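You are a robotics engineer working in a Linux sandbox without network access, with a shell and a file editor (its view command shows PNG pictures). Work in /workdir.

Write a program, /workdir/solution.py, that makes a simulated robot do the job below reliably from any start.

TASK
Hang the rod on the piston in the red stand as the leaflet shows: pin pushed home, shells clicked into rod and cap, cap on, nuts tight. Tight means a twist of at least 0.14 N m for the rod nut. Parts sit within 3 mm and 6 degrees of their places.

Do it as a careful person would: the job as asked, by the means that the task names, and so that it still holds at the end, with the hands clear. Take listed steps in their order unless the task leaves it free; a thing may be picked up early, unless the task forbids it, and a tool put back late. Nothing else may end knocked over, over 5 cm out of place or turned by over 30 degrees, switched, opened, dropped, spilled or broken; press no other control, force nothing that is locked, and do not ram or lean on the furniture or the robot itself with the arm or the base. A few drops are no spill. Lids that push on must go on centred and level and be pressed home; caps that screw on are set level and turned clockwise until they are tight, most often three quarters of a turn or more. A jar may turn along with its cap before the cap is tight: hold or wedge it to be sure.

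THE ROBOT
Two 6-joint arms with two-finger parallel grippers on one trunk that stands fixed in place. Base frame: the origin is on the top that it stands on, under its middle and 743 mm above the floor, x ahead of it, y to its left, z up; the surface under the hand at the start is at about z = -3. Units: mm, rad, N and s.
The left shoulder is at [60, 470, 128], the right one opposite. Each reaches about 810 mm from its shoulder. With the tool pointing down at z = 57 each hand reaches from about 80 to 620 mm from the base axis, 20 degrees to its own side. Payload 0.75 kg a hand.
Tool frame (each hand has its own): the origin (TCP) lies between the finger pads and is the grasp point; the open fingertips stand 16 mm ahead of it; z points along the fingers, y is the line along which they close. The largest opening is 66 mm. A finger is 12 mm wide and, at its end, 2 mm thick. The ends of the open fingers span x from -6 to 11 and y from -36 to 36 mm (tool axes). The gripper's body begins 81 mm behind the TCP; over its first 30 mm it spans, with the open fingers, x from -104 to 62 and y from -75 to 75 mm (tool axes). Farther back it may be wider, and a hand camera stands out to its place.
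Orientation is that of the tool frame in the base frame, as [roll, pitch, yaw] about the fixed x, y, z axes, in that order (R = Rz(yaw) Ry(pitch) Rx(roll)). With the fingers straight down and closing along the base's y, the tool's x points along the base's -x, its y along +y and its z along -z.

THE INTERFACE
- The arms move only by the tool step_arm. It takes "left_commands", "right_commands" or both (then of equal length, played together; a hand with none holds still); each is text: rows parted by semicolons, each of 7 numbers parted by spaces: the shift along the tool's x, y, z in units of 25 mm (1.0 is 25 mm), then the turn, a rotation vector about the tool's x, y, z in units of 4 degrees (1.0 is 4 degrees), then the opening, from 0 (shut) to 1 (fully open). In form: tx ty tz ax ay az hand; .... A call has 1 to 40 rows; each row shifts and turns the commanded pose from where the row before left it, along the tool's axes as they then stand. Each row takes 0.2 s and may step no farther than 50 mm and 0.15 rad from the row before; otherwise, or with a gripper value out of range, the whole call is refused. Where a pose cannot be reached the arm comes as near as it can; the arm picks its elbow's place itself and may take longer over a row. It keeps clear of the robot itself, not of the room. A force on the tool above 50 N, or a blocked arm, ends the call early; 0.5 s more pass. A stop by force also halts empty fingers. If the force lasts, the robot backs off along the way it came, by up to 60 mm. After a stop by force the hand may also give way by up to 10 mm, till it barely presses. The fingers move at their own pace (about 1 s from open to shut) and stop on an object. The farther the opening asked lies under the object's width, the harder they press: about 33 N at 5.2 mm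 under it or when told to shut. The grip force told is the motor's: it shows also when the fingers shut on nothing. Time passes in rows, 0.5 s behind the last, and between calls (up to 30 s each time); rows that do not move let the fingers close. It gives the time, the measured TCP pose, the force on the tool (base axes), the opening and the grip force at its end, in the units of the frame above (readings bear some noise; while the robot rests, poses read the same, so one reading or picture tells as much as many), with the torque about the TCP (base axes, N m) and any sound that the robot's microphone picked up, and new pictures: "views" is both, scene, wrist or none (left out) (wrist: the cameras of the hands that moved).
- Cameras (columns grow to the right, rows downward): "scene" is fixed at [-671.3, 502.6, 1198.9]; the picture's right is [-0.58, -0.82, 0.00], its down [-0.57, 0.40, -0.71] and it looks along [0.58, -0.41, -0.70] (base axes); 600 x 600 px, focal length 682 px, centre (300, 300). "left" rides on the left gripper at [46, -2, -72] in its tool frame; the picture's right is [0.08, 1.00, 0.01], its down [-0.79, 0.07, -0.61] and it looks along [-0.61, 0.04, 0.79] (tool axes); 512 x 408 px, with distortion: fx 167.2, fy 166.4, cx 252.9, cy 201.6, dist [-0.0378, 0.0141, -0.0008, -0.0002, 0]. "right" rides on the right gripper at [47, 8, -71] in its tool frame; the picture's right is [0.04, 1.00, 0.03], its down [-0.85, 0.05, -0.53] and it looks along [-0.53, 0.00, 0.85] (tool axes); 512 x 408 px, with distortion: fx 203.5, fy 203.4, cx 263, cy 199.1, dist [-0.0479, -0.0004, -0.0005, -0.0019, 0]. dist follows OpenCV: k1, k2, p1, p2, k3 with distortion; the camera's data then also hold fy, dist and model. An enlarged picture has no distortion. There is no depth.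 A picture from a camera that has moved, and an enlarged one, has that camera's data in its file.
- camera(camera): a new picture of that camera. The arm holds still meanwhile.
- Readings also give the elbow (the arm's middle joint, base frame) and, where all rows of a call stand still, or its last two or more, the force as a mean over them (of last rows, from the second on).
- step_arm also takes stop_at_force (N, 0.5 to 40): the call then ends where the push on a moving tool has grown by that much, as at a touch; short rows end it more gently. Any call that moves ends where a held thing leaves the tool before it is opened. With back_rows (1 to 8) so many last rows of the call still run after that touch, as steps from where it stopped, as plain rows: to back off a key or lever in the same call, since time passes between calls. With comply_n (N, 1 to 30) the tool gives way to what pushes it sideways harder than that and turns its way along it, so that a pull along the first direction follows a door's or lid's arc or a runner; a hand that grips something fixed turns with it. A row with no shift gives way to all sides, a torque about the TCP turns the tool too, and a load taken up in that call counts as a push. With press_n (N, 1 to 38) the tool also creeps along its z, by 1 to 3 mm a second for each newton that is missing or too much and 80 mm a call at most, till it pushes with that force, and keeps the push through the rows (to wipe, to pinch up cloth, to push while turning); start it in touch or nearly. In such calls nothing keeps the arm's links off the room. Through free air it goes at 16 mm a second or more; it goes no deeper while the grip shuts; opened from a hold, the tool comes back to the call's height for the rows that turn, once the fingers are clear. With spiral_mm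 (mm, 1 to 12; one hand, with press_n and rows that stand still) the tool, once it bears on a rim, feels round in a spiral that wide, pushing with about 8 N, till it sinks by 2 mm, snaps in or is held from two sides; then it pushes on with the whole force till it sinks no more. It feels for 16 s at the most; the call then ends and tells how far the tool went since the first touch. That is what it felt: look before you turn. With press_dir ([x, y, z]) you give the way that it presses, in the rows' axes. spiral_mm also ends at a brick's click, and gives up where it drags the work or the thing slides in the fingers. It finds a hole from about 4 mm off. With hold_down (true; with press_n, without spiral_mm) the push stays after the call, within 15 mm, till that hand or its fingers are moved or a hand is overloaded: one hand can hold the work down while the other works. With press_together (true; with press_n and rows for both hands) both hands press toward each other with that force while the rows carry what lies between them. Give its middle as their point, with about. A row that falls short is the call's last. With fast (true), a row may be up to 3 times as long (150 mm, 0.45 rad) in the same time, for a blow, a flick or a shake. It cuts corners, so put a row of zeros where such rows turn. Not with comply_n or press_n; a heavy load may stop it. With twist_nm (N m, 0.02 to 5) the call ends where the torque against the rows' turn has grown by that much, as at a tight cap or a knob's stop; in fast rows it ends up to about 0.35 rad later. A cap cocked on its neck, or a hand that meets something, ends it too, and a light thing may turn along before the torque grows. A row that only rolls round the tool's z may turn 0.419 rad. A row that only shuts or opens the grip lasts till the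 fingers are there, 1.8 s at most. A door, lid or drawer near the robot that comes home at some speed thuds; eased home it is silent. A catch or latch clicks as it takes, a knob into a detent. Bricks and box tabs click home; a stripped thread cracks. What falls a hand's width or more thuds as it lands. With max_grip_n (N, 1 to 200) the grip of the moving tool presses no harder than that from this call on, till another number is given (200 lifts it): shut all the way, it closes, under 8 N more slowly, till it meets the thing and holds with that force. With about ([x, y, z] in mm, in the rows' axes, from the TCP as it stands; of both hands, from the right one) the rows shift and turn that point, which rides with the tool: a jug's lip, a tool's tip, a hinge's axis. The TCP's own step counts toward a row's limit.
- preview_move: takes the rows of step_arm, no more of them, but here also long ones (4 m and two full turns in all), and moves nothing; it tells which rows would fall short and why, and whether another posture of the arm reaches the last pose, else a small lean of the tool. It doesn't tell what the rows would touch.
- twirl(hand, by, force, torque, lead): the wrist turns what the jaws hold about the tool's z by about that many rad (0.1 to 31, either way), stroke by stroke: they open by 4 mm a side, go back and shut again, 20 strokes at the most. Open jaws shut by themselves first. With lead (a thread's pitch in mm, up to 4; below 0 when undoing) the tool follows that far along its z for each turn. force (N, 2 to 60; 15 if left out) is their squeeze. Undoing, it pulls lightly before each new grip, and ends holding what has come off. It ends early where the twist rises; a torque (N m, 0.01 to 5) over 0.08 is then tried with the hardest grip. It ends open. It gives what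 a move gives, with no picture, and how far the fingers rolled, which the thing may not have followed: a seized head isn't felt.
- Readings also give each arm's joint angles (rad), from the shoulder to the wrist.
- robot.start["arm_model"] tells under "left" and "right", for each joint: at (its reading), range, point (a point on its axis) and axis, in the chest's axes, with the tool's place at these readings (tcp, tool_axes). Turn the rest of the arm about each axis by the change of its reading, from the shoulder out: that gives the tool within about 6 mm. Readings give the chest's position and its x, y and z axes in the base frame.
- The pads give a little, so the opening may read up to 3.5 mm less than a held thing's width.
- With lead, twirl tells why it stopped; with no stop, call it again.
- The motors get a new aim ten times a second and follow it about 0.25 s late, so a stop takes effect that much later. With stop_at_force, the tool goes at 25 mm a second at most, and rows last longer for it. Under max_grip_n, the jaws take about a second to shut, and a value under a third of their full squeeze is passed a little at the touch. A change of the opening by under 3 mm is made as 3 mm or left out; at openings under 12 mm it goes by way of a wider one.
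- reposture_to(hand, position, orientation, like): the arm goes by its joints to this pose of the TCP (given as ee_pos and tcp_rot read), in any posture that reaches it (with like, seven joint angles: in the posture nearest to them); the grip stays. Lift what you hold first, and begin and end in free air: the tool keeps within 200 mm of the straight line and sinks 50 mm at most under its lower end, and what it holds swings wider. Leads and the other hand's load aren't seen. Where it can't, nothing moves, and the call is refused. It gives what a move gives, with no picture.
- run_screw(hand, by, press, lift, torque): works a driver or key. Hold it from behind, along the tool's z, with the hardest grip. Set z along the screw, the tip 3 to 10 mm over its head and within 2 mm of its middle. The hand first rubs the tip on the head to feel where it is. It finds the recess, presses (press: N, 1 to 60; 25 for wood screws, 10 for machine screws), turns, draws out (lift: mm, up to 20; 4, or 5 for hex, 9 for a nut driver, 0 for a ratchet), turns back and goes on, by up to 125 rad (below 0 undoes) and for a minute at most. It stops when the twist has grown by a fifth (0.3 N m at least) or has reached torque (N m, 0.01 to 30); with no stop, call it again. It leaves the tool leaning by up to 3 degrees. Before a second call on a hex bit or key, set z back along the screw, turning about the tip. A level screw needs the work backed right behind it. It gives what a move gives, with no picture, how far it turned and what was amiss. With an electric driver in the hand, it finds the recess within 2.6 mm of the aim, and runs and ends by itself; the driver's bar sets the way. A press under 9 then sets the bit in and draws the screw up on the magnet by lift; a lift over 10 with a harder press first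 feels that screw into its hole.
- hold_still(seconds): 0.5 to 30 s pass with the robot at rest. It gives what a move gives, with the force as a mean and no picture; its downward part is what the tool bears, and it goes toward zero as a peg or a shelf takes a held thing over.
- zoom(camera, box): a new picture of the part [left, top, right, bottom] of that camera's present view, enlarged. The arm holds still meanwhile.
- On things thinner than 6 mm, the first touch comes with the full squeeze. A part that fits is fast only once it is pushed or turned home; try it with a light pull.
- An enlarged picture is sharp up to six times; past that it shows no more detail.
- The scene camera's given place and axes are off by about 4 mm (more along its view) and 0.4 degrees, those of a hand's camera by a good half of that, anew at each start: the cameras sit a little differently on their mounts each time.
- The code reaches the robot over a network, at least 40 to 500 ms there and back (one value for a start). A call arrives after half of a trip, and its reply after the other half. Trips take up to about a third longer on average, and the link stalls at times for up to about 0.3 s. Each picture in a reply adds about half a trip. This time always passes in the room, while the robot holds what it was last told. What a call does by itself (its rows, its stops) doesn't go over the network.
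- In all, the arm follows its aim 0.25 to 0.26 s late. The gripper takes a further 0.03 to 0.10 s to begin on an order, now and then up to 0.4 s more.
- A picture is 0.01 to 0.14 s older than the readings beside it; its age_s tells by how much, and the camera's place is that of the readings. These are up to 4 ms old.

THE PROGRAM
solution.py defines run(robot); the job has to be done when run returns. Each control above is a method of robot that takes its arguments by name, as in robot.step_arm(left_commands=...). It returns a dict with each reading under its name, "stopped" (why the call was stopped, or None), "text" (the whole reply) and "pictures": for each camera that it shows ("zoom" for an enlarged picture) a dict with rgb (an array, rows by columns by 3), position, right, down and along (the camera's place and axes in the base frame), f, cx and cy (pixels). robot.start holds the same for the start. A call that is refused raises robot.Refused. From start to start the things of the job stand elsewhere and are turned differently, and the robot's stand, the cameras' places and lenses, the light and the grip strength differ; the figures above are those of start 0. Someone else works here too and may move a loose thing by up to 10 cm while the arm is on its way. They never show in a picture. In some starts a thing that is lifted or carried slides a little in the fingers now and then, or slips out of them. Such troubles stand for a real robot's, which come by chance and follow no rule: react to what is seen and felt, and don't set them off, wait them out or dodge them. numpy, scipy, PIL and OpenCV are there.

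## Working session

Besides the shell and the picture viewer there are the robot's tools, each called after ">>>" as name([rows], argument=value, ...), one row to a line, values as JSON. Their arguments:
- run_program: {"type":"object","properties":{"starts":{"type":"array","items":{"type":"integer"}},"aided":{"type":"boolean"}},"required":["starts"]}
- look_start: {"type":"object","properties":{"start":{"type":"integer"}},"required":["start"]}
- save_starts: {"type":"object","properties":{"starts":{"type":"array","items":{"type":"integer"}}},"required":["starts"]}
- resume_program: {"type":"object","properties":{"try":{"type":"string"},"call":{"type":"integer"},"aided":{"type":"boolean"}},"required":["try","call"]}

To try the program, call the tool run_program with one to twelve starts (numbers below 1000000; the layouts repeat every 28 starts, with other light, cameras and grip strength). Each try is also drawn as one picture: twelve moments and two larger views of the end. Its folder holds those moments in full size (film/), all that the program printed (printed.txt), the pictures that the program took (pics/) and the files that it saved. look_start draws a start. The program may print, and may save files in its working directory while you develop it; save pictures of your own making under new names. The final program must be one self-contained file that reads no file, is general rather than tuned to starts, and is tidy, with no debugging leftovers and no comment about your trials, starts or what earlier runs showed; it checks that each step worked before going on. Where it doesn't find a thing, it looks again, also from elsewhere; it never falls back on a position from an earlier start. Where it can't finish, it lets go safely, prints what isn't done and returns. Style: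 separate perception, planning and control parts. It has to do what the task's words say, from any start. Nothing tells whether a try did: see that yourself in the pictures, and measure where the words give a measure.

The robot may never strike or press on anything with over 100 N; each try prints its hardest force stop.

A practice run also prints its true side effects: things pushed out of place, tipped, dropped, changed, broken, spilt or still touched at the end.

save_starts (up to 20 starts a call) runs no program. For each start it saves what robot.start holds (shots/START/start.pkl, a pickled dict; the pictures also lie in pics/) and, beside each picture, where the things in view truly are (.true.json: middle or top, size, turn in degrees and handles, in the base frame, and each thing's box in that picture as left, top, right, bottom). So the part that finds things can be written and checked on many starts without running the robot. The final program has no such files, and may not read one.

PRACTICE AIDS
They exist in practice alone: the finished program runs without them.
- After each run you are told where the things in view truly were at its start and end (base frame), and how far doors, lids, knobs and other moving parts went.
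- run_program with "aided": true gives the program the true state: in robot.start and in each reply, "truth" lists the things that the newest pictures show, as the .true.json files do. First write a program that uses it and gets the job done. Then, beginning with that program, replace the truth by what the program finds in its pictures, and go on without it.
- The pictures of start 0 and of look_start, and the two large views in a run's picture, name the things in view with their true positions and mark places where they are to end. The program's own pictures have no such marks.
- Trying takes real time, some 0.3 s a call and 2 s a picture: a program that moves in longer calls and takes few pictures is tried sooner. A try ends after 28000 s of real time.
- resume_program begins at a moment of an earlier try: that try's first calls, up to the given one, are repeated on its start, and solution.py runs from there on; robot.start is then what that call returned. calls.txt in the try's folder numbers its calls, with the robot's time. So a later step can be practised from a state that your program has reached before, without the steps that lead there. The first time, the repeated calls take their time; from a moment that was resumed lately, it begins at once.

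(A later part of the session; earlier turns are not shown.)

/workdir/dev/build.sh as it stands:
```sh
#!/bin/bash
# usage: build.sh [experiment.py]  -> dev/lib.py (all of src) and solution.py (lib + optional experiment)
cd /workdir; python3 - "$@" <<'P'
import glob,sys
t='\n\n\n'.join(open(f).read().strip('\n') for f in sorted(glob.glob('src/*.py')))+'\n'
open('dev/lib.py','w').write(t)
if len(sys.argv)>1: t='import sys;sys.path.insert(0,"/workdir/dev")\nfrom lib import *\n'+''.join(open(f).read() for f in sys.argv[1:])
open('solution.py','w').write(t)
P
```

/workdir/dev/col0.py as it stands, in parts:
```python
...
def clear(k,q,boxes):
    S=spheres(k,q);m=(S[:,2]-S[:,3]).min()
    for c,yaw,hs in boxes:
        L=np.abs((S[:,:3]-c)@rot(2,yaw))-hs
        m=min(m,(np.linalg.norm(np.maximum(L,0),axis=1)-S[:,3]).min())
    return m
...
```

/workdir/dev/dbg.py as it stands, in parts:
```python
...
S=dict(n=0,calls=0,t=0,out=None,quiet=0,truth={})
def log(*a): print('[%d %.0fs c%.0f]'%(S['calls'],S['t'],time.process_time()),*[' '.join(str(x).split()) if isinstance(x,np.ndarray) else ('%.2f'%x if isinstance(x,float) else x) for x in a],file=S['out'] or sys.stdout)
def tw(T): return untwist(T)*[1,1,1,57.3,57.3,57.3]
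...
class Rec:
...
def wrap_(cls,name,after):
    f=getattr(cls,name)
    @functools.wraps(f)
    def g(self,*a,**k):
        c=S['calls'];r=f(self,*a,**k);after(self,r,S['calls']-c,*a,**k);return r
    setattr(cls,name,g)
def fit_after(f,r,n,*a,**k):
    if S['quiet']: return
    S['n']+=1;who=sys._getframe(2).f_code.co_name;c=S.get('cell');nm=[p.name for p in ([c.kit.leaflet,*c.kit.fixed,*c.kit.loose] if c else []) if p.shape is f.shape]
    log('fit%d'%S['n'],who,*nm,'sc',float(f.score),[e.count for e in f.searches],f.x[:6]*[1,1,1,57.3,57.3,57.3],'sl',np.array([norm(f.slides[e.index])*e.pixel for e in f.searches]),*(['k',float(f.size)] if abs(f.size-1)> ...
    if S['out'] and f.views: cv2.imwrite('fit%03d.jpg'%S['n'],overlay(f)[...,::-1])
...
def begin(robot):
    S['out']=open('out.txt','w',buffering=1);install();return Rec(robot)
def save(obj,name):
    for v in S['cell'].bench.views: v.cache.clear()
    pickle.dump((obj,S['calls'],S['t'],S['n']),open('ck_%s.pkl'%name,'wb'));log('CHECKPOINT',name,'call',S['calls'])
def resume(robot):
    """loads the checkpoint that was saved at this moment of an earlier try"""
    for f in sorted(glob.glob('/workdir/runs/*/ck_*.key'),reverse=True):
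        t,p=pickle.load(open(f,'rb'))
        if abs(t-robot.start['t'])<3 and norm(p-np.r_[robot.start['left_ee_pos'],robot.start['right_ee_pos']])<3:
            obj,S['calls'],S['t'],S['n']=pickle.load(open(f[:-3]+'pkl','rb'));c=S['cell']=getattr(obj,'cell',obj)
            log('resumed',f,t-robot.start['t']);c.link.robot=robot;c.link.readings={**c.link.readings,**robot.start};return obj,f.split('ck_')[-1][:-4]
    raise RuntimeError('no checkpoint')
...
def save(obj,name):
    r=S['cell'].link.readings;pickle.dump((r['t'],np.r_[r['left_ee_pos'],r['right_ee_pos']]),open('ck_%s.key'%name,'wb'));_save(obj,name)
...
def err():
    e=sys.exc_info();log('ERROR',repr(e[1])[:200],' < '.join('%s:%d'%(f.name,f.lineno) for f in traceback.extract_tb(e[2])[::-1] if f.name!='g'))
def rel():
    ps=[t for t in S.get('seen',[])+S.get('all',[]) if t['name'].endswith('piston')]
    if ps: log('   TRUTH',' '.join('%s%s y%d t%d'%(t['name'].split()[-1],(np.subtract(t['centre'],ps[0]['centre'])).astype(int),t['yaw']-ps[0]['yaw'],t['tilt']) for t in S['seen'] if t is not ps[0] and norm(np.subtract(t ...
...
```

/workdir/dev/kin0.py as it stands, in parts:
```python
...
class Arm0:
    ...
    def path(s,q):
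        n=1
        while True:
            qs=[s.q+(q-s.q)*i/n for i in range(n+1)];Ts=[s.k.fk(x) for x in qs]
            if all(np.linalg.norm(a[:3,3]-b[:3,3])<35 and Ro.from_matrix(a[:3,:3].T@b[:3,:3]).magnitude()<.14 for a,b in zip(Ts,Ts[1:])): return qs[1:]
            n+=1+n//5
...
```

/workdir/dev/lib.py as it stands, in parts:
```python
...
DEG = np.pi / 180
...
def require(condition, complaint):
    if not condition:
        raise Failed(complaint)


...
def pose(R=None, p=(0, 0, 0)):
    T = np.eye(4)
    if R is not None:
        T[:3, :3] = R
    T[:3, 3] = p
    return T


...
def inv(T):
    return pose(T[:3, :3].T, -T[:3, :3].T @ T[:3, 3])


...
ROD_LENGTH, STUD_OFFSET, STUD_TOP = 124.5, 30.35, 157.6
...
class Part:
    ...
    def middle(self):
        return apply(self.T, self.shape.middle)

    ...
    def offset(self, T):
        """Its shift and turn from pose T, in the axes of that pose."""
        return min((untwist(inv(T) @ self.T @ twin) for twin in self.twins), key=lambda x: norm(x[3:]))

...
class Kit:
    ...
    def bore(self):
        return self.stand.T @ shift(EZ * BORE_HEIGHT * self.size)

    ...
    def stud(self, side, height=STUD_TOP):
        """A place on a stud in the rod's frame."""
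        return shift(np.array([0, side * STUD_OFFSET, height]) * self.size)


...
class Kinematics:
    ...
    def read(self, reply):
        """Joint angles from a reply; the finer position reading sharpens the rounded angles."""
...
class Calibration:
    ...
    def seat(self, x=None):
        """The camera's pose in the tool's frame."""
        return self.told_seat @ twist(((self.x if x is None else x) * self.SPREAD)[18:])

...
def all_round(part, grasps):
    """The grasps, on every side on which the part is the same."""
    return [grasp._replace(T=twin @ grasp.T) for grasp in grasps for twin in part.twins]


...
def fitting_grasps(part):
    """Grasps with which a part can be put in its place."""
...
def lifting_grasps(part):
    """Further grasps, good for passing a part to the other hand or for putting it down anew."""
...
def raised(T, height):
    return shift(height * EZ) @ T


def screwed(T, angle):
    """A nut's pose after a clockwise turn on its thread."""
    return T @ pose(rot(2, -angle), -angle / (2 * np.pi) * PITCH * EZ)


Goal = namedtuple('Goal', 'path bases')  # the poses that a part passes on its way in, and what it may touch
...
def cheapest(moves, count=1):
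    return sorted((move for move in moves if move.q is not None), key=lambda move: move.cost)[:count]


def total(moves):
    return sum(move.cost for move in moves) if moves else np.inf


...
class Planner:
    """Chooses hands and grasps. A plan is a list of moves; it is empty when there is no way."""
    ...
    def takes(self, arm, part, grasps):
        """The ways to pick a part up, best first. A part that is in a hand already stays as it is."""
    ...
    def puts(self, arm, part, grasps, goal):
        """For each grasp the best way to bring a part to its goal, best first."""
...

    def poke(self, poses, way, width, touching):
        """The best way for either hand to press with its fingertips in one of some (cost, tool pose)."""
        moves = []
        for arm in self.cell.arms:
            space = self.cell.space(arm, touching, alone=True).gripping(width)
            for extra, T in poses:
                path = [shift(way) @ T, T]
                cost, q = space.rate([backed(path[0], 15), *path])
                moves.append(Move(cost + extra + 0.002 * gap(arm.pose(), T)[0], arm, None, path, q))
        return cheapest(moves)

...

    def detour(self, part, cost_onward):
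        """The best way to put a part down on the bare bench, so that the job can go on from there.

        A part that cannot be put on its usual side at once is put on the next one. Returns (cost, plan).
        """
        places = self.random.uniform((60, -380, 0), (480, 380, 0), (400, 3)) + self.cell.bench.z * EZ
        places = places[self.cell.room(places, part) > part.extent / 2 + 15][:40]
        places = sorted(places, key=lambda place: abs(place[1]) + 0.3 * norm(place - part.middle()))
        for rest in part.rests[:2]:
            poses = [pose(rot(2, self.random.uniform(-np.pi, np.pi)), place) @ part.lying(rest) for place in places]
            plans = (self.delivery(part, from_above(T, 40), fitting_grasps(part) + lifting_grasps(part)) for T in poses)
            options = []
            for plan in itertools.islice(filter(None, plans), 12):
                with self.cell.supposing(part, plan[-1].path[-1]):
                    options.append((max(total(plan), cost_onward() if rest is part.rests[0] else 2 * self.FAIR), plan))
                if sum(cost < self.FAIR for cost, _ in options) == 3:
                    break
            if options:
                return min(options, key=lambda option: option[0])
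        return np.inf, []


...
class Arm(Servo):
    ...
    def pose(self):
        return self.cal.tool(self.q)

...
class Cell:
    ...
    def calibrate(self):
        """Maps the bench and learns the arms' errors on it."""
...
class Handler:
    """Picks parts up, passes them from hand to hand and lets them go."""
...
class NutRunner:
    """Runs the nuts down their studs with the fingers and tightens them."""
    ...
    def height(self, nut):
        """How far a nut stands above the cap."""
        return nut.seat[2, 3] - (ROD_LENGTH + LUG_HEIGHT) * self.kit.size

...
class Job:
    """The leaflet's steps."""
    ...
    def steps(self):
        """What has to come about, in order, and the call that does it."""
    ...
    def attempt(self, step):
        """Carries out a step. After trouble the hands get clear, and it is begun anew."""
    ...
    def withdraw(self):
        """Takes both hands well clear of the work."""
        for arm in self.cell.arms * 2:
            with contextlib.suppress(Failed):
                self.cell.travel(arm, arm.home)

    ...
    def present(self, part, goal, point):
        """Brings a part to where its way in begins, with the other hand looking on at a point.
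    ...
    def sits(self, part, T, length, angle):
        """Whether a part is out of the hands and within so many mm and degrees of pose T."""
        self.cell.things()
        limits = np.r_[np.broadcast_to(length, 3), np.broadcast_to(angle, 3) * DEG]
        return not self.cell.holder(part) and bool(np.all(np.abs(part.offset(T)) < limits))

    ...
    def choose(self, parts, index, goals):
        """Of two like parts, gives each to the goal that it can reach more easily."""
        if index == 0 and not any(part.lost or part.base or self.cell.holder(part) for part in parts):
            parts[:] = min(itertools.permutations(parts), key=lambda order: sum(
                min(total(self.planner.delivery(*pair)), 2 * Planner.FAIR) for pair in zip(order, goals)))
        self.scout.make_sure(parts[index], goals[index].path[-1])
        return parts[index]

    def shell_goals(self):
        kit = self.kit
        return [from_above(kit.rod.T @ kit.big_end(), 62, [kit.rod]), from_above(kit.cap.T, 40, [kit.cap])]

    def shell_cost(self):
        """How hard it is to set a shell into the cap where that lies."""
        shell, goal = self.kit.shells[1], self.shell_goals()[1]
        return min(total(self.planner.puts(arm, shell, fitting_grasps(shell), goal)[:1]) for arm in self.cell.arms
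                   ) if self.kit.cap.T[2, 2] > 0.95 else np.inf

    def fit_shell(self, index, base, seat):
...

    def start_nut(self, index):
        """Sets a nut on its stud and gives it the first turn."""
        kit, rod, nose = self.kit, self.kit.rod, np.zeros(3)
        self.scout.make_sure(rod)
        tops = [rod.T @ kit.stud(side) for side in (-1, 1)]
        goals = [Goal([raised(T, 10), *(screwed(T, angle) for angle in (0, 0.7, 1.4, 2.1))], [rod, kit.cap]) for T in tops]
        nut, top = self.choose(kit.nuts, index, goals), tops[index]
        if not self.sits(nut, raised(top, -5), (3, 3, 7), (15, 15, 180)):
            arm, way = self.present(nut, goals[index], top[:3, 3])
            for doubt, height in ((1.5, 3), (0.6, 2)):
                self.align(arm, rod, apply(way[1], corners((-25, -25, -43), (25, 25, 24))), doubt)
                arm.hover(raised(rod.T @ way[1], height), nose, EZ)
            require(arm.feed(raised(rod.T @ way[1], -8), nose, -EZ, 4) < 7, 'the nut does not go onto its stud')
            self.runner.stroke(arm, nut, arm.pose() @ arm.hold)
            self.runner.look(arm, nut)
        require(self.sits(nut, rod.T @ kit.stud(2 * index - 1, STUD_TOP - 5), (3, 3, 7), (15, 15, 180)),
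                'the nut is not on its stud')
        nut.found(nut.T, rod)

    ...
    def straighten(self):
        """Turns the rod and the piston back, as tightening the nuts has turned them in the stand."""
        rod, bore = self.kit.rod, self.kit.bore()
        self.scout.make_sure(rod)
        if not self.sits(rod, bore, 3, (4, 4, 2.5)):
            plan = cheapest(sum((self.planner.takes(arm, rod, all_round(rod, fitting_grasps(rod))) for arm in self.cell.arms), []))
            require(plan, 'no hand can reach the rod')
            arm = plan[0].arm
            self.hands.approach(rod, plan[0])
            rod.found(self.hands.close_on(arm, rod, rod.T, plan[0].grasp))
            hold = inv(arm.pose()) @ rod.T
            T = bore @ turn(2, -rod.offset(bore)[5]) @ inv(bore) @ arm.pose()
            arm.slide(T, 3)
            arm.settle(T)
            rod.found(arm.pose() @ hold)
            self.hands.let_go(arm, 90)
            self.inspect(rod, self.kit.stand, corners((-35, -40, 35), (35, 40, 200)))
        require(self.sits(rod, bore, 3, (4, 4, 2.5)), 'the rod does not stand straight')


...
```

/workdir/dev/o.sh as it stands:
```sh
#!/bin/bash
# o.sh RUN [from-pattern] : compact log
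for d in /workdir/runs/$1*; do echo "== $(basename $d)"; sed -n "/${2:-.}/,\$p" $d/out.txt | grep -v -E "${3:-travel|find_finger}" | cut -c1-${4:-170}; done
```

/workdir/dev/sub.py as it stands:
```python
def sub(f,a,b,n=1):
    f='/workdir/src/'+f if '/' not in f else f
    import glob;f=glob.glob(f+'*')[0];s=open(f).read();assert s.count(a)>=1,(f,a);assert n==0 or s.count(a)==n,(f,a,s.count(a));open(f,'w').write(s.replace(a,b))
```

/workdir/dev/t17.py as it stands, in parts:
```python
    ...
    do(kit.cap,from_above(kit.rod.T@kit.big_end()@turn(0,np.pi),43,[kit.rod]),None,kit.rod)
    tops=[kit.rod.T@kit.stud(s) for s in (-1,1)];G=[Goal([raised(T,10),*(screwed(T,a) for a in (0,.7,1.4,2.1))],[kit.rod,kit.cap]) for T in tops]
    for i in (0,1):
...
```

```bash
cd /workdir/dev && cat > /tmp/p.py <<'E'
from sub import sub
sub('24','''                    options.append((max(total(plan), cost_onward() if rest is part.rests[0] else 2 * self.FAIR), plan))
''','''                    onward = cost_onward() if rest is part.rests[0] else self.FAIR + total(self.righting(part))
                options.append((max(total(plan), onward), plan))
''')
sub('24','''    def detour(self''','''    def best_take(self, part, grasps):
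        return cheapest(sum((self.takes(arm, part, all_round(part, grasps)) for arm in self.cell.arms), []))

    def righting(self, part):
        """The best way to pick a part up so that it can be put on its usual side."""
        return self.best_take(part, [grasp for grasp in lifting_grasps(part) if (part.rests[0] @ grasp.T)[2, 2] < -0.5])

    def detour(self''')
sub('36',"cheapest(sum((self.planner.takes(arm, rod, all_round(rod, fitting_grasps(rod))) for arm in self.cell.arms), []))","self.planner.best_take(rod, fitting_grasps(rod))")
sub('36','''    def start_nut(self''','''    def nut_goal(self, side):
        """A nut's way onto its stud, with as much of a first turn as a hand can give it there."""
        kit = self.kit
        top = kit.rod.T @ kit.stud(side)
        goals = [Goal([raised(top, 10), *(screwed(top, angle) for angle in np.linspace(0, spin, 4))], [kit.rod, kit.cap])
                 for spin in (2.1, 0.5)]
        return goals[int(self.planner.put_cost(kit.nuts[0], goals[0]) > Planner.FAIR)]

    def start_nut(self''')
sub('36','''        tops = [rod.T @ kit.stud(side) for side in (-1, 1)]
        goals = [Goal([raised(T, 10), *(screwed(T, angle) for angle in (0, 0.7, 1.4, 2.1))], [rod, kit.cap]) for T in tops]
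        nut, top = self.choose(kit.nuts, index, goals), tops[index]
        if not self.sits(nut, raised(top, -5), (3, 3, 7), (15, 15, 180)):
            arm, way = self.present(nut, goals[index], top[:3, 3])
''','''        goals, thread = [self.nut_goal(side) for side in (-1, 1)], kit.stud(2 * index - 1, STUD_TOP - 5)
        nut = self.choose(kit.nuts, index, goals)
        if not self.sits(nut, rod.T @ thread, (3, 3, 7), (15, 15, 180)):
            arm, way = self.present(nut, goals[index], goals[index].path[1][:3, 3])
''')
sub('36','''        require(self.sits(nut, rod.T @ kit.stud(2 * index - 1, STUD_TOP - 5), (3, 3, 7), (15, 15, 180)),
                'the nut is not on its stud')''','''        require(self.sits(nut, rod.T @ thread, (3, 3, 7), (15, 15, 180)), 'the nut is not on its stud')''')
sub('36','''        shell, goal = self.kit.shells[1], self.shell_goals()[1]
        return min(total(self.planner.puts(arm, shell, fitting_grasps(shell), goal)[:1]) for arm in self.cell.arms
                   ) if self.kit.cap.T[2, 2] > 0.95 else np.inf
''','''        return self.planner.put_cost(self.kit.shells[1], self.shell_goals()[1]) if self.kit.cap.T[2, 2] > 0.95 else np.inf
''')
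sub('24','''    def poke(self''','''    def put_cost(self, part, goal):
        """How hard it is for the better hand to fit a part, however it came by it."""
        return min(total(self.puts(arm, part, fitting_grasps(part), goal)[:1]) for arm in self.cell.arms)

    def poke(self''')
sub('/workdir/dev/t17.py',"G=[Goal([raised(T,10),*(screwed(T,a) for a in (0,.7,1.4,2.1))],[kit.rod,kit.cap]) for T in tops]","G=[j.nut_goal(s) for s in (-1,1)]")
E
PYTHONPATH=. python3 /tmp/p.py; cat > e11.py <<'E'
from dbg import *
def hooks():
    wrap_(Job,'align',lambda j,r,n,a,b,*x,**k:log('align',a.held.name,'in',b.name,tw(inv(b.T)@a.pose()@a.hold),'w',a.width))
    wrap_(Job,'inspect',lambda j,r,n,p,b,*x,**k:log('inspect',p.name,'in',b.name,tw(p.seat)))
    wrap_(Handler,'close_on',lambda h,r,n,a,p,T,g:log('grip',p.name,a.hand,'dw',float(a.width-g.width)))
    wrap_(Handler,'relocate',lambda h,r,n,p,plan:log('RELOCATED',p.name,p.middle()))
    wrap_(Scout,'make_sure',lambda h,r,n,p,*a:n and log('REFOUND',p.name,p.middle(),p.T[2,:3]))
    wrap_(NutRunner,'look',lambda s,r,n,a,p:log('nutlook h',float(s.height(p)),'yaw',float(np.arctan2(p.seat[1,0],p.seat[0,0])/DEG%60),'rod',s.kit.rod.offset(s.kit.bore())[3:]*57.3))
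    Q=[]
    wrap_(NutRunner,'turn',lambda s,r,n,a,p,*x,**k:Q.append('%d/%.1f'%(100*r,a.width) if len(p)==1 else '%d'%(100*r)))
    wrap_(NutRunner,'stroke',lambda s,r,n,*a:(log('stroke peak',float(r),*Q),Q.clear()))
    f=Job.recover
    def recover(j,*a,**k): err();rel();return f(j,*a,**k)
    Job.recover=recover
    for cls,name in ((Search,'candidates'),(Scout,'size_up'),(Cell,'calibrate')):
        def quiet(*a,_f=getattr(cls,name),**k):
            S['quiet']+=1
            try: return _f(*a,**k)
            finally: S['quiet']-=1
        setattr(cls,name,quiet)
def run(robot):
    robot=begin(robot);hooks();done=0
    if robot.start['t']>0:
        o,name=resume(robot);done=int(name);j=Job.__new__(Job);j.cell=o.cell;j.kit=o.kit;j.hands=Handler(j.cell);j.planner,j.scout,j.runner=j.hands.planner,j.hands.scout,NutRunner(j.hands)
    else: j=Job(robot);S['cell']=j.cell
    try:
        if robot.start['t']==0: j.cell.calibrate();j.cell.truth=S.get('all');save(j,'0')
        for i,(name,f) in list(enumerate(j.steps(),1))[done:globals().get('LAST')]:
            j.attempt(f);rel();log('DONE',name);save(j,str(i))
    except Failed: j.recover(True);log('GAVE UP')
    except Exception: err();log('CRASH')
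    j.withdraw();log('END')
E
cat > s.sh <<'E'
#!/bin/bash
# s.sh RUN : one line per start + troubles
for d in /workdir/runs/$1*; do echo "== $(basename $d) $(grep DONE $d/out.txt | tail -1) $(tail -1 $d/out.txt | cut -c1-40)"; grep -E "ERROR|RELOC|REFOUND" $d/out.txt | sed -E "s/ERROR Failed\(//; s/ < attempt.*//; s/require:[0-9]+ < //; s/ c[0-9]+\]/]/; s/:[0-9]+//g" | cut -c1-${3:-150} | head -${2:-5}; done
E
chmod +x s.sh; python3 - <<'E'
s=open('/workdir/dev/dbg.py').read()
s=s.replace("who=sys._getframe(2).f_code.co_name;","who=sys._getframe(2).f_code.co_name;who=sys._getframe(3).f_code.co_name if who=='measure' else who;")
open('/workdir/dev/dbg.py','w').write(s)
E
./build.sh dev/e11.py; export OMP_NUM_THREADS=1; python3 t17.py 7 21 1; ls -la ../runs/029_start30/*.pkl
```

```text
7 14s ro2lr pi2l shinf(6)1r cap@0 shinf(2)inf(4)0r ca2rl nu2r [r285 c0] nu6l [l270 c0]
21 16s ro1lr pi2l sh1r cap@0 shinf(3)inf(4)1r ca2rl nu15(2)0r [r300 c0] nu2r [l270 c0]
1 14s ro2rl pi2r sh3l cap@0 sh0l cainf(2)3rl nu3l [l225 c0] nu10l [l90 c4]
-rw-r--r-- 1 agent agent 29140211 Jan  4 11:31 ../runs/029_start30/ck_cal.pkl
-rw-r--r-- 1 agent agent   147640 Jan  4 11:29 ../runs/029_start30/log.pkl
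```

```bash
cd /workdir/dev && sed -i "s/j.attempt(f);rel();/j.attempt(f);j.cell.bench.views=[];rel();/" e11.py && ./build.sh dev/e11.py
```

```text
(no output)
```

>>> run_program(starts=[28,36,15,10], aided=true)

```text
start 28: the program ran to its end; ended at 1109 s after 667 calls; force stops 0; side effects: none; picture: runs/030_start28/film.png
truly, at the start (base frame, mm): studded rod middle [190.0, 132.0, 7.0], turned 131.0 degrees; wrist pin middle [155.0, 298.0, 18.0], turned -90.0 degrees; rod cap middle [-4.0, -275.0, 12.0], turned -58.0 degrees; bearing shell middle [296.0, -198.0, 8.0], turned -27.0 degrees; bearing shell middle [288.0, -338.0, 8.0], turned 75.0 degrees; rod nut middle [154.0, -131.0, 3.0], turned 136.0 degrees; rod nut middle [46.0, -130.0, 3.0], turned 110.0 degrees; leaflet middle [465.0, 301.0, 127.0], turned -75.0 degrees; lead chart middle [766.0, 273.0, 126.0], turned 90.0 degrees
truly, at the end (base frame, mm): studded rod middle [163.0, -22.0, 107.0], turned -1.0 degrees; rod cap middle [-4.0, -273.0, 12.0], turned -58.0 degrees; bearing shell middle [9.0, -296.0, 8.0], turned 72.0 degrees; bearing shell middle [163.0, -21.0, 147.0], turned 180.0 degrees; rod nut middle [154.0, -131.0, 3.0], turned 136.0 degrees; rod nut middle [46.0, -130.0, 3.0], turned 110.0 degrees; leaflet middle [465.0, 301.0, 127.0], turned -75.0 degrees
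Trouble: the left arm stopped: stopped in row 7 (left hand): the held thing left the tool; the commanded pose is now the measured one.
Trouble: the rod catches on the piston.
Trouble: the pin does not go home.
Trouble: the right arm cannot move straight there.
Trouble: the pin does not go home.
Trouble: the pin does not go home.
Trouble: the shell lies askew in the rod.
Trouble: the robot refused reposture_to: it found no way there; nothing moved.
Trouble: the right arm stopped: stopped in row 15 (right hand): the held thing left the tool; the commanded pose is now the measured one.
Trouble: no hand can bring the shell to its place.
Trouble: no hand can bring the shell to its place.
Trouble: no hand can bring the shell to its place.
Trouble: no hand can bring the shell to its place.

start 36: the program ran to its end; ended at 1677 s after 922 calls; force stops 0; side effects: none; picture: runs/030_start36/film.png
truly, at the start (base frame, mm): studded rod middle [190.0, 206.0, 9.0], turned -158.0 degrees; wrist pin middle [183.0, 337.0, 20.0], turned -93.0 degrees; rod cap middle [381.0, -97.0, 14.0], turned 54.0 degrees; bearing shell middle [293.0, -31.0, 9.0], turned 142.0 degrees; bearing shell middle [325.0, -209.0, 9.0], turned -150.0 degrees; rod nut middle [278.0, 62.0, 4.0], turned 160.0 degrees; rod nut middle [350.0, -361.0, 4.0], turned 126.0 degrees; bare piston middle [176.0, 16.0, 37.0], turned 177.0 degrees; leaflet middle [513.0, 197.0, 133.0], turned -85.0 degrees
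truly, at the end (base frame, mm): studded rod middle [176.0, 18.0, 111.0], turned 177.0 degrees; wrist pin middle [175.0, 17.0, 40.0], turned -92.0 degrees; rod cap middle [176.0, 19.0, 179.0], turned 177.0 degrees; bearing shell middle [176.0, 19.0, 152.0], turned -3.0 degrees; bearing shell middle [176.0, 19.0, 175.0], turned -3.0 degrees; rod nut middle [392.0, 2.0, 4.0], turned 13.0 degrees; rod nut middle [350.0, -361.0, 4.0], turned 126.0 degrees; leaflet middle [513.0, 197.0, 133.0], turned -85.0 degrees
Trouble: the pin is not where it should be.
Trouble: the pin does not go in.
Trouble: the pin does not go in.
Trouble: the pin does not go home.
Trouble: the nut does not go onto its stud.
Trouble: the nut does not go onto its stud.
Trouble: the nut does not go onto its stud.
Trouble: the nut does not go onto its stud.
Trouble: the nut does not go onto its stud.
Trouble: the nut does not go onto its stud.

start 15: the program ran to its end; ended at 2076 s after 1110 calls; force stops 0; side effects: none; picture: runs/030_start15/film.png
truly, at the start (base frame, mm): studded rod middle [182.0, 152.0, 10.0], turned -175.0 degrees; wrist pin middle [153.0, 292.0, 21.0], turned -92.0 degrees; rod cap middle [228.0, -123.0, 15.0], turned 83.0 degrees; bearing shell middle [295.0, -262.0, 10.0], turned -163.0 degrees; bearing shell middle [178.0, -241.0, 10.0], turned 135.0 degrees; rod nut middle [56.0, -311.0, 5.0], turned -26.0 degrees; rod nut middle [244.0, -60.0, 5.0], turned 42.0 degrees; leaflet middle [463.0, 177.0, 139.0], turned -83.0 degrees; bare piston middle [151.0, -28.0, 38.0], turned 178.0 degrees
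truly, at the end (base frame, mm): studded rod middle [151.0, -29.0, 113.0], turned -6.0 degrees; wrist pin middle [151.0, -27.0, 41.0], turned -95.0 degrees; rod cap middle [151.0, -30.0, 180.0], turned -6.0 degrees; bearing shell middle [151.0, -30.0, 177.0], turned 173.0 degrees; bearing shell middle [151.0, -29.0, 154.0], turned 174.0 degrees; rod nut middle [148.0, -60.0, 194.0], turned 98.0 degrees; rod nut middle [154.0, 0.0, 197.0], turned -126.0 degrees; leaflet middle [463.0, 177.0, 139.0], turned -83.0 degrees
Trouble: the left arm stopped: stopped in row 6 (left hand): the held thing left the tool; the commanded pose is now the measured one.
Trouble: the pin does not go home.
Trouble: the shell is not where it should be.
Trouble: the right arm stopped: stopped in row 9 (right hand): the held thing left the tool; the commanded pose is now the measured one.
Trouble: the shell has not clicked into the rod.
Trouble: the shell has not clicked into the rod.
Trouble: the shell has not clicked into the rod.
Trouble: the right arm cannot move straight there.
Trouble: the right arm cannot move straight there.
Trouble: the right arm cannot move straight there.
Trouble: the right arm cannot move straight there.
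Trouble: the right arm cannot move straight there.
Trouble: the right arm cannot move straight there.

start 10: the program ran to its end; ended at 2033 s after 1056 calls; force stops 0; side effects: none; picture: runs/030_start10/film.png
truly, at the start (base frame, mm): studded rod middle [47.0, 214.0, 6.0], turned -172.0 degrees; wrist pin middle [115.0, 341.0, 17.0], turned -84.0 degrees; rod cap middle [399.0, -263.0, 10.0], turned 169.0 degrees; bearing shell middle [296.0, -94.0, 6.0], turned 97.0 degrees; bearing shell middle [305.0, -28.0, 6.0], turned 140.0 degrees; rod nut middle [262.0, -267.0, 1.0], turned 164.0 degrees; rod nut middle [188.0, -123.0, 1.0], turned -65.0 degrees; leaflet middle [358.0, 322.0, 133.0], turned -100.0 degrees; bare piston middle [158.0, 24.0, 33.0], turned -174.0 degrees
truly, at the end (base frame, mm): studded rod middle [159.0, 23.0, 106.0], turned 5.0 degrees; wrist pin middle [159.0, 24.0, 36.0], turned 95.0 degrees; rod cap middle [159.0, 23.0, 172.0], turned -175.0 degrees; bearing shell middle [159.0, 23.0, 168.0], turned 4.0 degrees; bearing shell middle [159.0, 23.0, 145.0], turned -175.0 degrees; rod nut middle [162.0, -7.0, 185.0], turned 68.0 degrees; rod nut middle [157.0, 52.0, 186.0], turned -52.0 degrees; leaflet middle [358.0, 322.0, 133.0], turned -100.0 degrees
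Trouble: the robot refused reposture_to: it found no way there; nothing moved.
Trouble: the nut is not on its stud.
Trouble: the right arm cannot move straight there.
```

```bash
cd /workdir && dev/o.sh 030_start28 . 'travel|settle|CHECKP' 175 | sed -E 's/ c[0-9]+\]/]/; s/ < attempt.*//' | head -120
```

```text
== 030_start28
[66 180s] fit1 take_stock stand sc 0.48 [458, 469, 418] [ 0.29 -0.18 0.24 0.01 0.03 0. ] sl [0.19 0.34 0.16]
[66 180s] fit2 take_stock stand sc 0.48 [457, 465, 417] [-0. -0.01 0.01 -0. 0. 0. ] sl [0.17 0.34 0.15]
[67 180s] fit3 find_circlip stand sc 0.62 [418] [-0. -0. 0. 0. -0.01 0. ] sl [0.16]
[67 180s] fit4 find_circlip sc 0.14 [38] [-0.05 -0.01 0.04 -0. 0. 0. ] sl [0.06]
[67 180s]    TRUTH 
[67 180s] DONE parts found
[73 189s] fit5 sight rod sc 0.52 [376, 289, 374] [ 0.07 0.03 -0.3 0.01 -0.01 0.05] sl [0.05 0.23 0.12]
[77 192s] fit6 sight rod sc 0.51 [347, 290, 359] [-0.11 0.02 -0.34 -0.02 -0.02 -0.02] sl [0.03 0.62 0.26]
[80 196s] push left 2 missing -0.27 err [-0.02 0.76 -0.26] deg 0.19 F [-2.1, 4.8, 0.8]
[81 198s] grip rod left dw -0.25
[82 200s]   >> step_arm stopped in row 7 (left hand): the held thing left the tool; the commanded pose is now the measured one
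[82 200s] ERROR Failed('the left arm stopped: stopped in row 7 (left hand): the held thing left the tool; the commanded pose is now the measured one') check:1630 < send:16
[82 200s]    TRUTH 
[104 239s] fit7 confirm rod sc 0.12 [406, 258, 25] [ 0.09 2.61 -1.94 0.09 -4.47 -0.27] sl [0.27 0.3 0.59]
[104 239s] fit8 confirm rod sc 0.12 [407, 276, 24] [-0.03 0.08 -0.35 -0.04 -0.09 -0.58] sl [0.38 0.29 0.51]
[107 239s] fit9 confirm rod sc 0.48 [439, 291, 80] [ 0.29 0.17 0.25 -0.13 0.04 -0.15] sl [0.5 0.5 0.32]
[107 239s] fit10 confirm rod sc 0.48 [439, 291, 80] [ 0.02 0.02 0. -0.01 0. 0. ] sl [0.48 0.48 0.33]
[107 239s] REFOUND rod [187.46 134.38 6.3 ] [-1. 0. -0.01]
[113 254s] fit11 sight rod sc 0.52 [391, 291, 374] [-0.01 -0.31 0.15 0.18 -0.08 0.04] sl [0.31 0.25 0.05]
[117 257s] fit12 sight rod sc 0.52 [364, 288, 329] [ 0.13 0.06 0.22 -0.02 -0.01 0.04] sl [0.31 0.34 0.16]
[121 262s] push left 2 missing -1.05 err [ 0.1 0.5 -1.04] deg 0.27 F [-1.4, 4.1, 1.4]
[122 263s] grip rod left dw -0.45
[133 296s] fit13 sight rod sc 0.18 [274, 330, 296] [ 4.23 -0.42 -1.98 0.33 2.55 0.53] sl [0.29 0.27 0.16]
[133 296s] fit14 sight rod sc 0.54 [266, 313, 303] [ 5.25 -0.12 11.47 0.69 0.95 -0.2 ] sl [0.29 0.35 0.26]
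[133 296s] fit15 sight rod sc 0.54 [266, 313, 303] [ 0.03 0.02 0.02 0. -0.01 -0. ] sl [0.3 0.35 0.24]
[137 299s] fit16 sight rod sc 0.55 [187, 313, 283] [-0.09 0.4 0.14 0.01 -0.01 0.03] sl [0.19 0.27 0.35]
[141 305s] push right 3 missing -1.97 err [-0.82 1.17 -1.53] deg 0.12 F [1.6, -0.2, 2.2]
[142 306s] grip rod right dw -0.07
[153 324s] fit17 measure_base stand sc 0.42 [303, 445, 348] [ 0.01 0. 0. 0. -0. 0. ] sl [0.62 0.68 0.17]
[153 324s] fit18 measure_base stand sc 0.42 [302, 444, 348] [ 0.05 0. -0. 0.01 -0. 0. ] sl [0.6 0.65 0.14]
[153 324s] fit19 measure_base stand sc 0.42 [302, 444, 348] [ 0.01 0. -0. 0. -0. 0. ] sl [0.59 0.64 0.13]
[153 324s] fit20 measure_base stand sc 0.42 [300, 449, 348] [ 0.17 0.03 -0.02 0.01 -0.01 0. ] sl [0.55 0.55 0.07]
[153 324s] fit21 measure_base stand sc 0.42 [297, 449, 348] [ 0.01 0. -0. -0. -0. -0. ] sl [0.56 0.54 0.07]
[153 324s] fit22 align rod sc 0.49 [193, 275, 311] [-0.17 0.01 0.73 0.21 0.43 -0.04] sl [0.1 0.1 0.15]
[153 324s] align rod in stand [ -0.95 1.57 138.3 0.83 0.45 0.35] w 20.20
[177 351s] push right 18 missing -0.06 err [ 0.33 1.11 -0.06] deg 0.15 F [1.7, 9.6, -0.4]
[180 351s] fit23 measure_base stand sc 0.43 [269, 387, 358] [ 0.01 -0.02 0. 0.01 -0.01 0. ] sl [0.74 0.63 0.17]
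[180 351s] fit24 measure_base stand sc 0.44 [270, 380, 358] [ 0.04 -0.06 -0. 0.03 -0.01 0.01] sl [0.66 0.6 0.18]
[180 351s] fit25 measure_base stand sc 0.44 [270, 380, 358] [ 0.01 -0.01 -0. 0. -0. 0. ] sl [0.65 0.6 0.19]
[180 351s] fit26 measure_base stand sc 0.44 [271, 380, 358] [ 0.11 -0.14 -0.04 0.04 -0.03 0.02] sl [0.54 0.56 0.21]
[180 351s] fit27 measure_base stand sc 0.44 [271, 380, 358] [ 0.01 -0.01 -0. 0. -0. 0. ] sl [0.53 0.56 0.21]
[180 351s] fit28 align rod sc 0.46 [173, 252, 286] [-0.09 0.09 -0.22 -0.27 -0.02 0.16] sl [0.08 0.06 0.09]
[180 351s] align rod in stand [ 0.3 0.84 74.67 -0.23 -0.14 0.09] w 20.20
[190 364s] push right 7 missing 30.93 err [ 0.87 1.78 30.93] deg 0.52 F [0.5, 1.4, 10.1]
[190 364s] ERROR Failed('the rod catches on the piston') require:33 < hang_rod:2424
[190 364s]    TRUTH rod[  0   1 106] y-180 t0
[204 388s] fit29 measure_base stand sc 0.43 [300, 417, 347] [ 0.01 -0. 0. -0. -0. -0. ] sl [0.71 0.23 0.17]
[204 388s] fit30 measure_base stand sc 0.43 [301, 417, 347] [ 0.02 -0. 0.01 -0.01 -0. -0.01] sl [0.7 0.22 0.15]
[204 388s] fit31 measure_base stand sc 0.43 [299, 417, 347] [ 0.01 -0. 0. -0. -0. -0. ] sl [0.7 0.22 0.14]
[204 388s] fit32 measure_base stand sc 0.43 [299, 417, 347] [ 0.08 -0.01 0.02 -0.02 -0.01 -0.03] sl [0.67 0.19 0.1 ]
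[204 388s] fit33 measure_base stand sc 0.43 [298, 417, 347] [ 0. -0. 0. -0. -0. -0.] sl [0.68 0.19 0.1 ]
[204 388s] fit34 align rod sc 0.46 [192, 310, 301] [ 0.09 0.22 0.05 0.16 -0.19 0.03] sl [0.11 0.12 0.15]
[204 388s] align rod in stand [ 0.59 2.71 136.54 0.38 0.18 0.23] w 20.20
[236 422s] push right 22 missing 0.26 err [-0.21 -1.13 0.26] deg 0.28 F [3.2, 10.1, -1.0]
[239 422s] fit35 measure_base stand sc 0.44 [259, 354, 357] [ 0. -0.01 0.01 0.01 -0.01 0. ] sl [0.77 0.13 0.17]
[239 422s] fit36 measure_base stand sc 0.44 [258, 354, 358] [ 0. -0.04 0.02 0.02 -0.02 0.01] sl [0.7 0.16 0.2 ]
[239 422s] fit37 measure_base stand sc 0.44 [255, 354, 358] [ 0. -0.01 0. 0. -0.01 0. ] sl [0.72 0.18 0.21]
[239 422s] fit38 measure_base stand sc 0.44 [258, 354, 358] [ 0.02 -0.1 0.05 0.02 -0.03 0.01] sl [0.64 0.22 0.23]
[239 422s] fit39 measure_base stand sc 0.44 [255, 354, 358] [ 0. -0. 0. -0. -0. 0.] sl [0.66 0.23 0.24]
[239 422s] fit40 align rod sc 0.46 [154, 239, 291] [ 0.06 0.01 0.06 0.11 -0.19 -0.1 ] sl [0.08 0.12 0.13]
[239 422s] align rod in stand [ 0.21 -0.91 75.26 -0.12 -0.06 -0.24] w 20.20
[268 452s] push right 19 missing 1.28 err [0.15 1.39 1.28] deg 0.33 F [-0.4, -1.4, 9.8]
[274 459s] fit41 measure_base stand sc 0.46 [342, 313, 345] [ 0.01 -0. 0. 0. 0.01 0.01] sl [0.18 0.57 0.17]
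[274 459s] fit42 inspect rod sc 0.51 [305, 201, 320] [-0.27 -1.21 0.19 -1.34 0.06 0.03] sl [0.09 0.15 0.06]
[274 459s] inspect rod in stand [-0.14 0.18 40.31 -1.02 0.12 0.01]
[274 459s]    TRUTH rod[ 0  1 72] y-180 t1
[274 459s] DONE rod in the piston
[279 471s] fit43 sight pin sc 0.65 [210, 223] [ 0.03 -0.24 -0.08 -0.03 0.01 -0.03] sl [0.11 0.04]
[282 473s] fit44 sight pin sc 0.63 [211, 219] [ 0.21 0.05 -0.08 -0.05 0.02 0.05] sl [0.11 0.15]
[287 479s] push left 4 missing -0.12 err [-1.13 1.92 0.08] deg 0.31 F [0.2, -1.9, 2.7]
[288 481s] grip pin left dw -1.22
[301 509s] fit45 measure_base stand sc 0.47 [87, 374, 113] [ 0.02 -0. -0.02 -0.02 -0. 0. ] sl [0.45 0.28 0.15]
[301 509s] fit46 align pin sc 0.54 [197, 193, 95] [ 1.35 -0.01 1.16 -0.11 -3.76 -0.06] sl [0.27 0.11 0.15]
[301 509s] align pin in stand [-65.5 -0.52 37.84 5.57 88.15 154.49] w 17.20
[312 518s] fit47 measure_base stand sc 0.47 [89, 359, 111] [ 0.03 -0. -0.02 -0.01 -0. 0. ] sl [0.56 0.3 0.13]
[312 518s] fit48 align pin sc 0.56 [197, 197, 126] [ 0.4 0.07 -0.14 -0.01 -0.25 -0.06] sl [0.38 0.12 0.21]
[312 518s] align pin in stand [ -61.04 -0.03 40.99 -0.39 -90. -155.51] w 17.20
[331 538s] push left 19 missing 0.98 err [-0.98 0.23 0.14] deg 0.19 F [-11.8, 4.3, 0.5]
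[334 543s]    TRUTH rod[ 0  1 72] y-180 t1 pin[-61   0   3] y-88 t91
[334 543s] DONE pin started
[354 574s] push right 9 missing 33.63 err [-33.63 0.44 1.58] deg 0.51 F [-8.8, -3.3, 2.6]
[356 577s] ERROR Failed('the pin does not go home') require:33 < drive_pin:2475
[356 577s]    TRUTH rod[ 0  1 73] y-180 t1 pin[-32   0   3] y-89 t90
[373 606s] push right 8 missing 32.72 err [-32.72 0.46 1.1 ] deg 0.33 F [-9.9, 0.6, 0.1]
[374 607s] ERROR Failed('the right arm cannot move straight there') line:1682 < slide:1686 < drive_pin:2474
[374 607s]    TRUTH rod[ 0  1 73] y-180 t1 pin[-31   0   3] y-92 t89
[398 644s] push right 9 missing 32.07 err [-32.07 0.23 0.37] deg 0.63 F [-9.1, -0.7, 0.9]
[400 647s] ERROR Failed('the pin does not go home') require:33 < drive_pin:2475
[400 647s]    TRUTH rod[ 0  1 73] y-180 t1 pin[-30   0   3] y-92 t89
[427 689s] push right 15 missing 18.13 err [-18.11 1.8 2.22] deg 1.16 F [-10.9, 5.6, -2.3]
[429 692s] ERROR Failed('the pin does not go home') require:33 < drive_pin:2475
[429 692s]    TRUTH rod[ 1  1 73] y-180 t1 pin[-29   0   3] y-93 t89
[459 731s] push right 16 missing 1.88 err [-1.86 1.02 1.3 ] deg 0.83 F [-9.9, 4.6, -3.1]
[461 734s]    TRUTH rod[ 0  1 73] y-180 t1 pin[-16   0   3] y-91 t90
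[461 734s] DONE pin pushed home
[467 749s] fit49 sight shell sc 0.60 [212, 174] [ 0.02 0.31 0.13 -0.31 -0.46 -0.21] sl [0.1 0.16]
[470 752s] fit50 sight shell sc 0.64 [202, 163] [ 0.16 0.04 0.12 -0.13 -0.01 0.06] sl [0.2 0.08]
[478 761s] push right 5 missing 1.25 err [1.02 1.02 1.25] deg 0.19 F [0.7, -0.6, 8.7]
[479 762s] grip shell right dw -0.92
[490 787s] fit51 measure_base rod sc 0.51 [119, 279, 322] [ 0.21 -0.12 -0.07 0.16 0.1 -0.87] sl [0.53 0.58 0.84]
[490 787s] fit52 align shell sc 0.56 [122, 98, 99] [ 0.29 0.26 0.88 0.65 -0.01 0.22] sl [0.22 0.27 0.14]
[490 787s] align shell in rod [ -0.04 -1.51 184.2 0.49 -1.23 -179.15] w 17.60
[502 798s] fit53 measure_base rod sc 0.52 [126, 220, 267] [ 0.1 -0.14 -0.17 0.02 -0. -0.03] sl [0.71 0.48 0.94]
[502 798s] fit54 align shell sc 0.43 [158, 77, 101] [ 0.52 -0.44 -0.56 -0.49 -0.4 0.04] sl [0.02 0.12 0.12]
[502 798s] fit55 align shell sc 0.43 [158, 77, 102] [ 0.54 -0.54 -0.6 -0.68 -0.52 0.02] sl [0.01 0.13 0.09]
[502 798s] fit56 align shell sc 0.44 [159, 77, 103] [ 0. -0.03 -0.02 -0.06 -0.03 -0.01] sl [0.01 0.13 0.09]
[502 798s] fit57 align shell sc 0.43 [158, 77, 103] [ 0.54 -0.58 -0.62 -0.77 -0.53 0.06] sl [0.01 0.13 0.08]
[502 798s] fit58 align shell sc 0.44 [159, 77, 103] [ 0. -0.01 -0.01 -0.01 -0.03 -0.04] sl [0.01 0.13 0.08]
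[502 798s] align shell in rod [ -0.97 -0.4 143.14 -0.29 0.7 -179.83] w 17.60
[517 814s] push right 10 missing 0.79 err [-2.47 -0.77 0.79] deg 0.27 F [-1.7, -5.9, 5.4]
[523 820s] fit59 measure_base rod sc 0.49 [268, 205, 303] [ 0.22 0.02 0.02 0.67 -0.08 -0.07] sl [0.55 0.42 0.72]
[523 820s] fit60 inspect shell sc 0.57 [136, 193, 177] [ 0.05 -0.92 0.51 0.37 -0.06 -0.07] sl [0.05 0.07 0.03]
[523 820s] inspect shell in rod [ -2.51 0.12 122.63 -0.07 -0.81 -179.86]
[523 820s] ERROR Failed('the shell lies askew in the rod') require:33 < fit_shell:2510 < <lambda>:2329
[523 820s]    TRUTH rod[ 0  0 73] y-180 t0 pin[0 0 3] y-92 t90 shell[ -2   0 114] y0 t0
[533 848s] fit61 sight shell sc 0.69 [143, 171] [-0.52 -0.43 0.03 -0.2 0.25 0.17] sl [0.21 0.27]
[536 850s] fit62 sight shell sc 0.71 [130, 145] [-0.18 0.32 -0.1 0.12 0.02 0.01] sl [0.38 0.36]
[542 857s] push left 1 missing 0.27 err [-0.85 1.11 0.25] deg 0.17 F [2.5, -10.5, 0.8]
[543 859s] grip shell left dw -0.92
```

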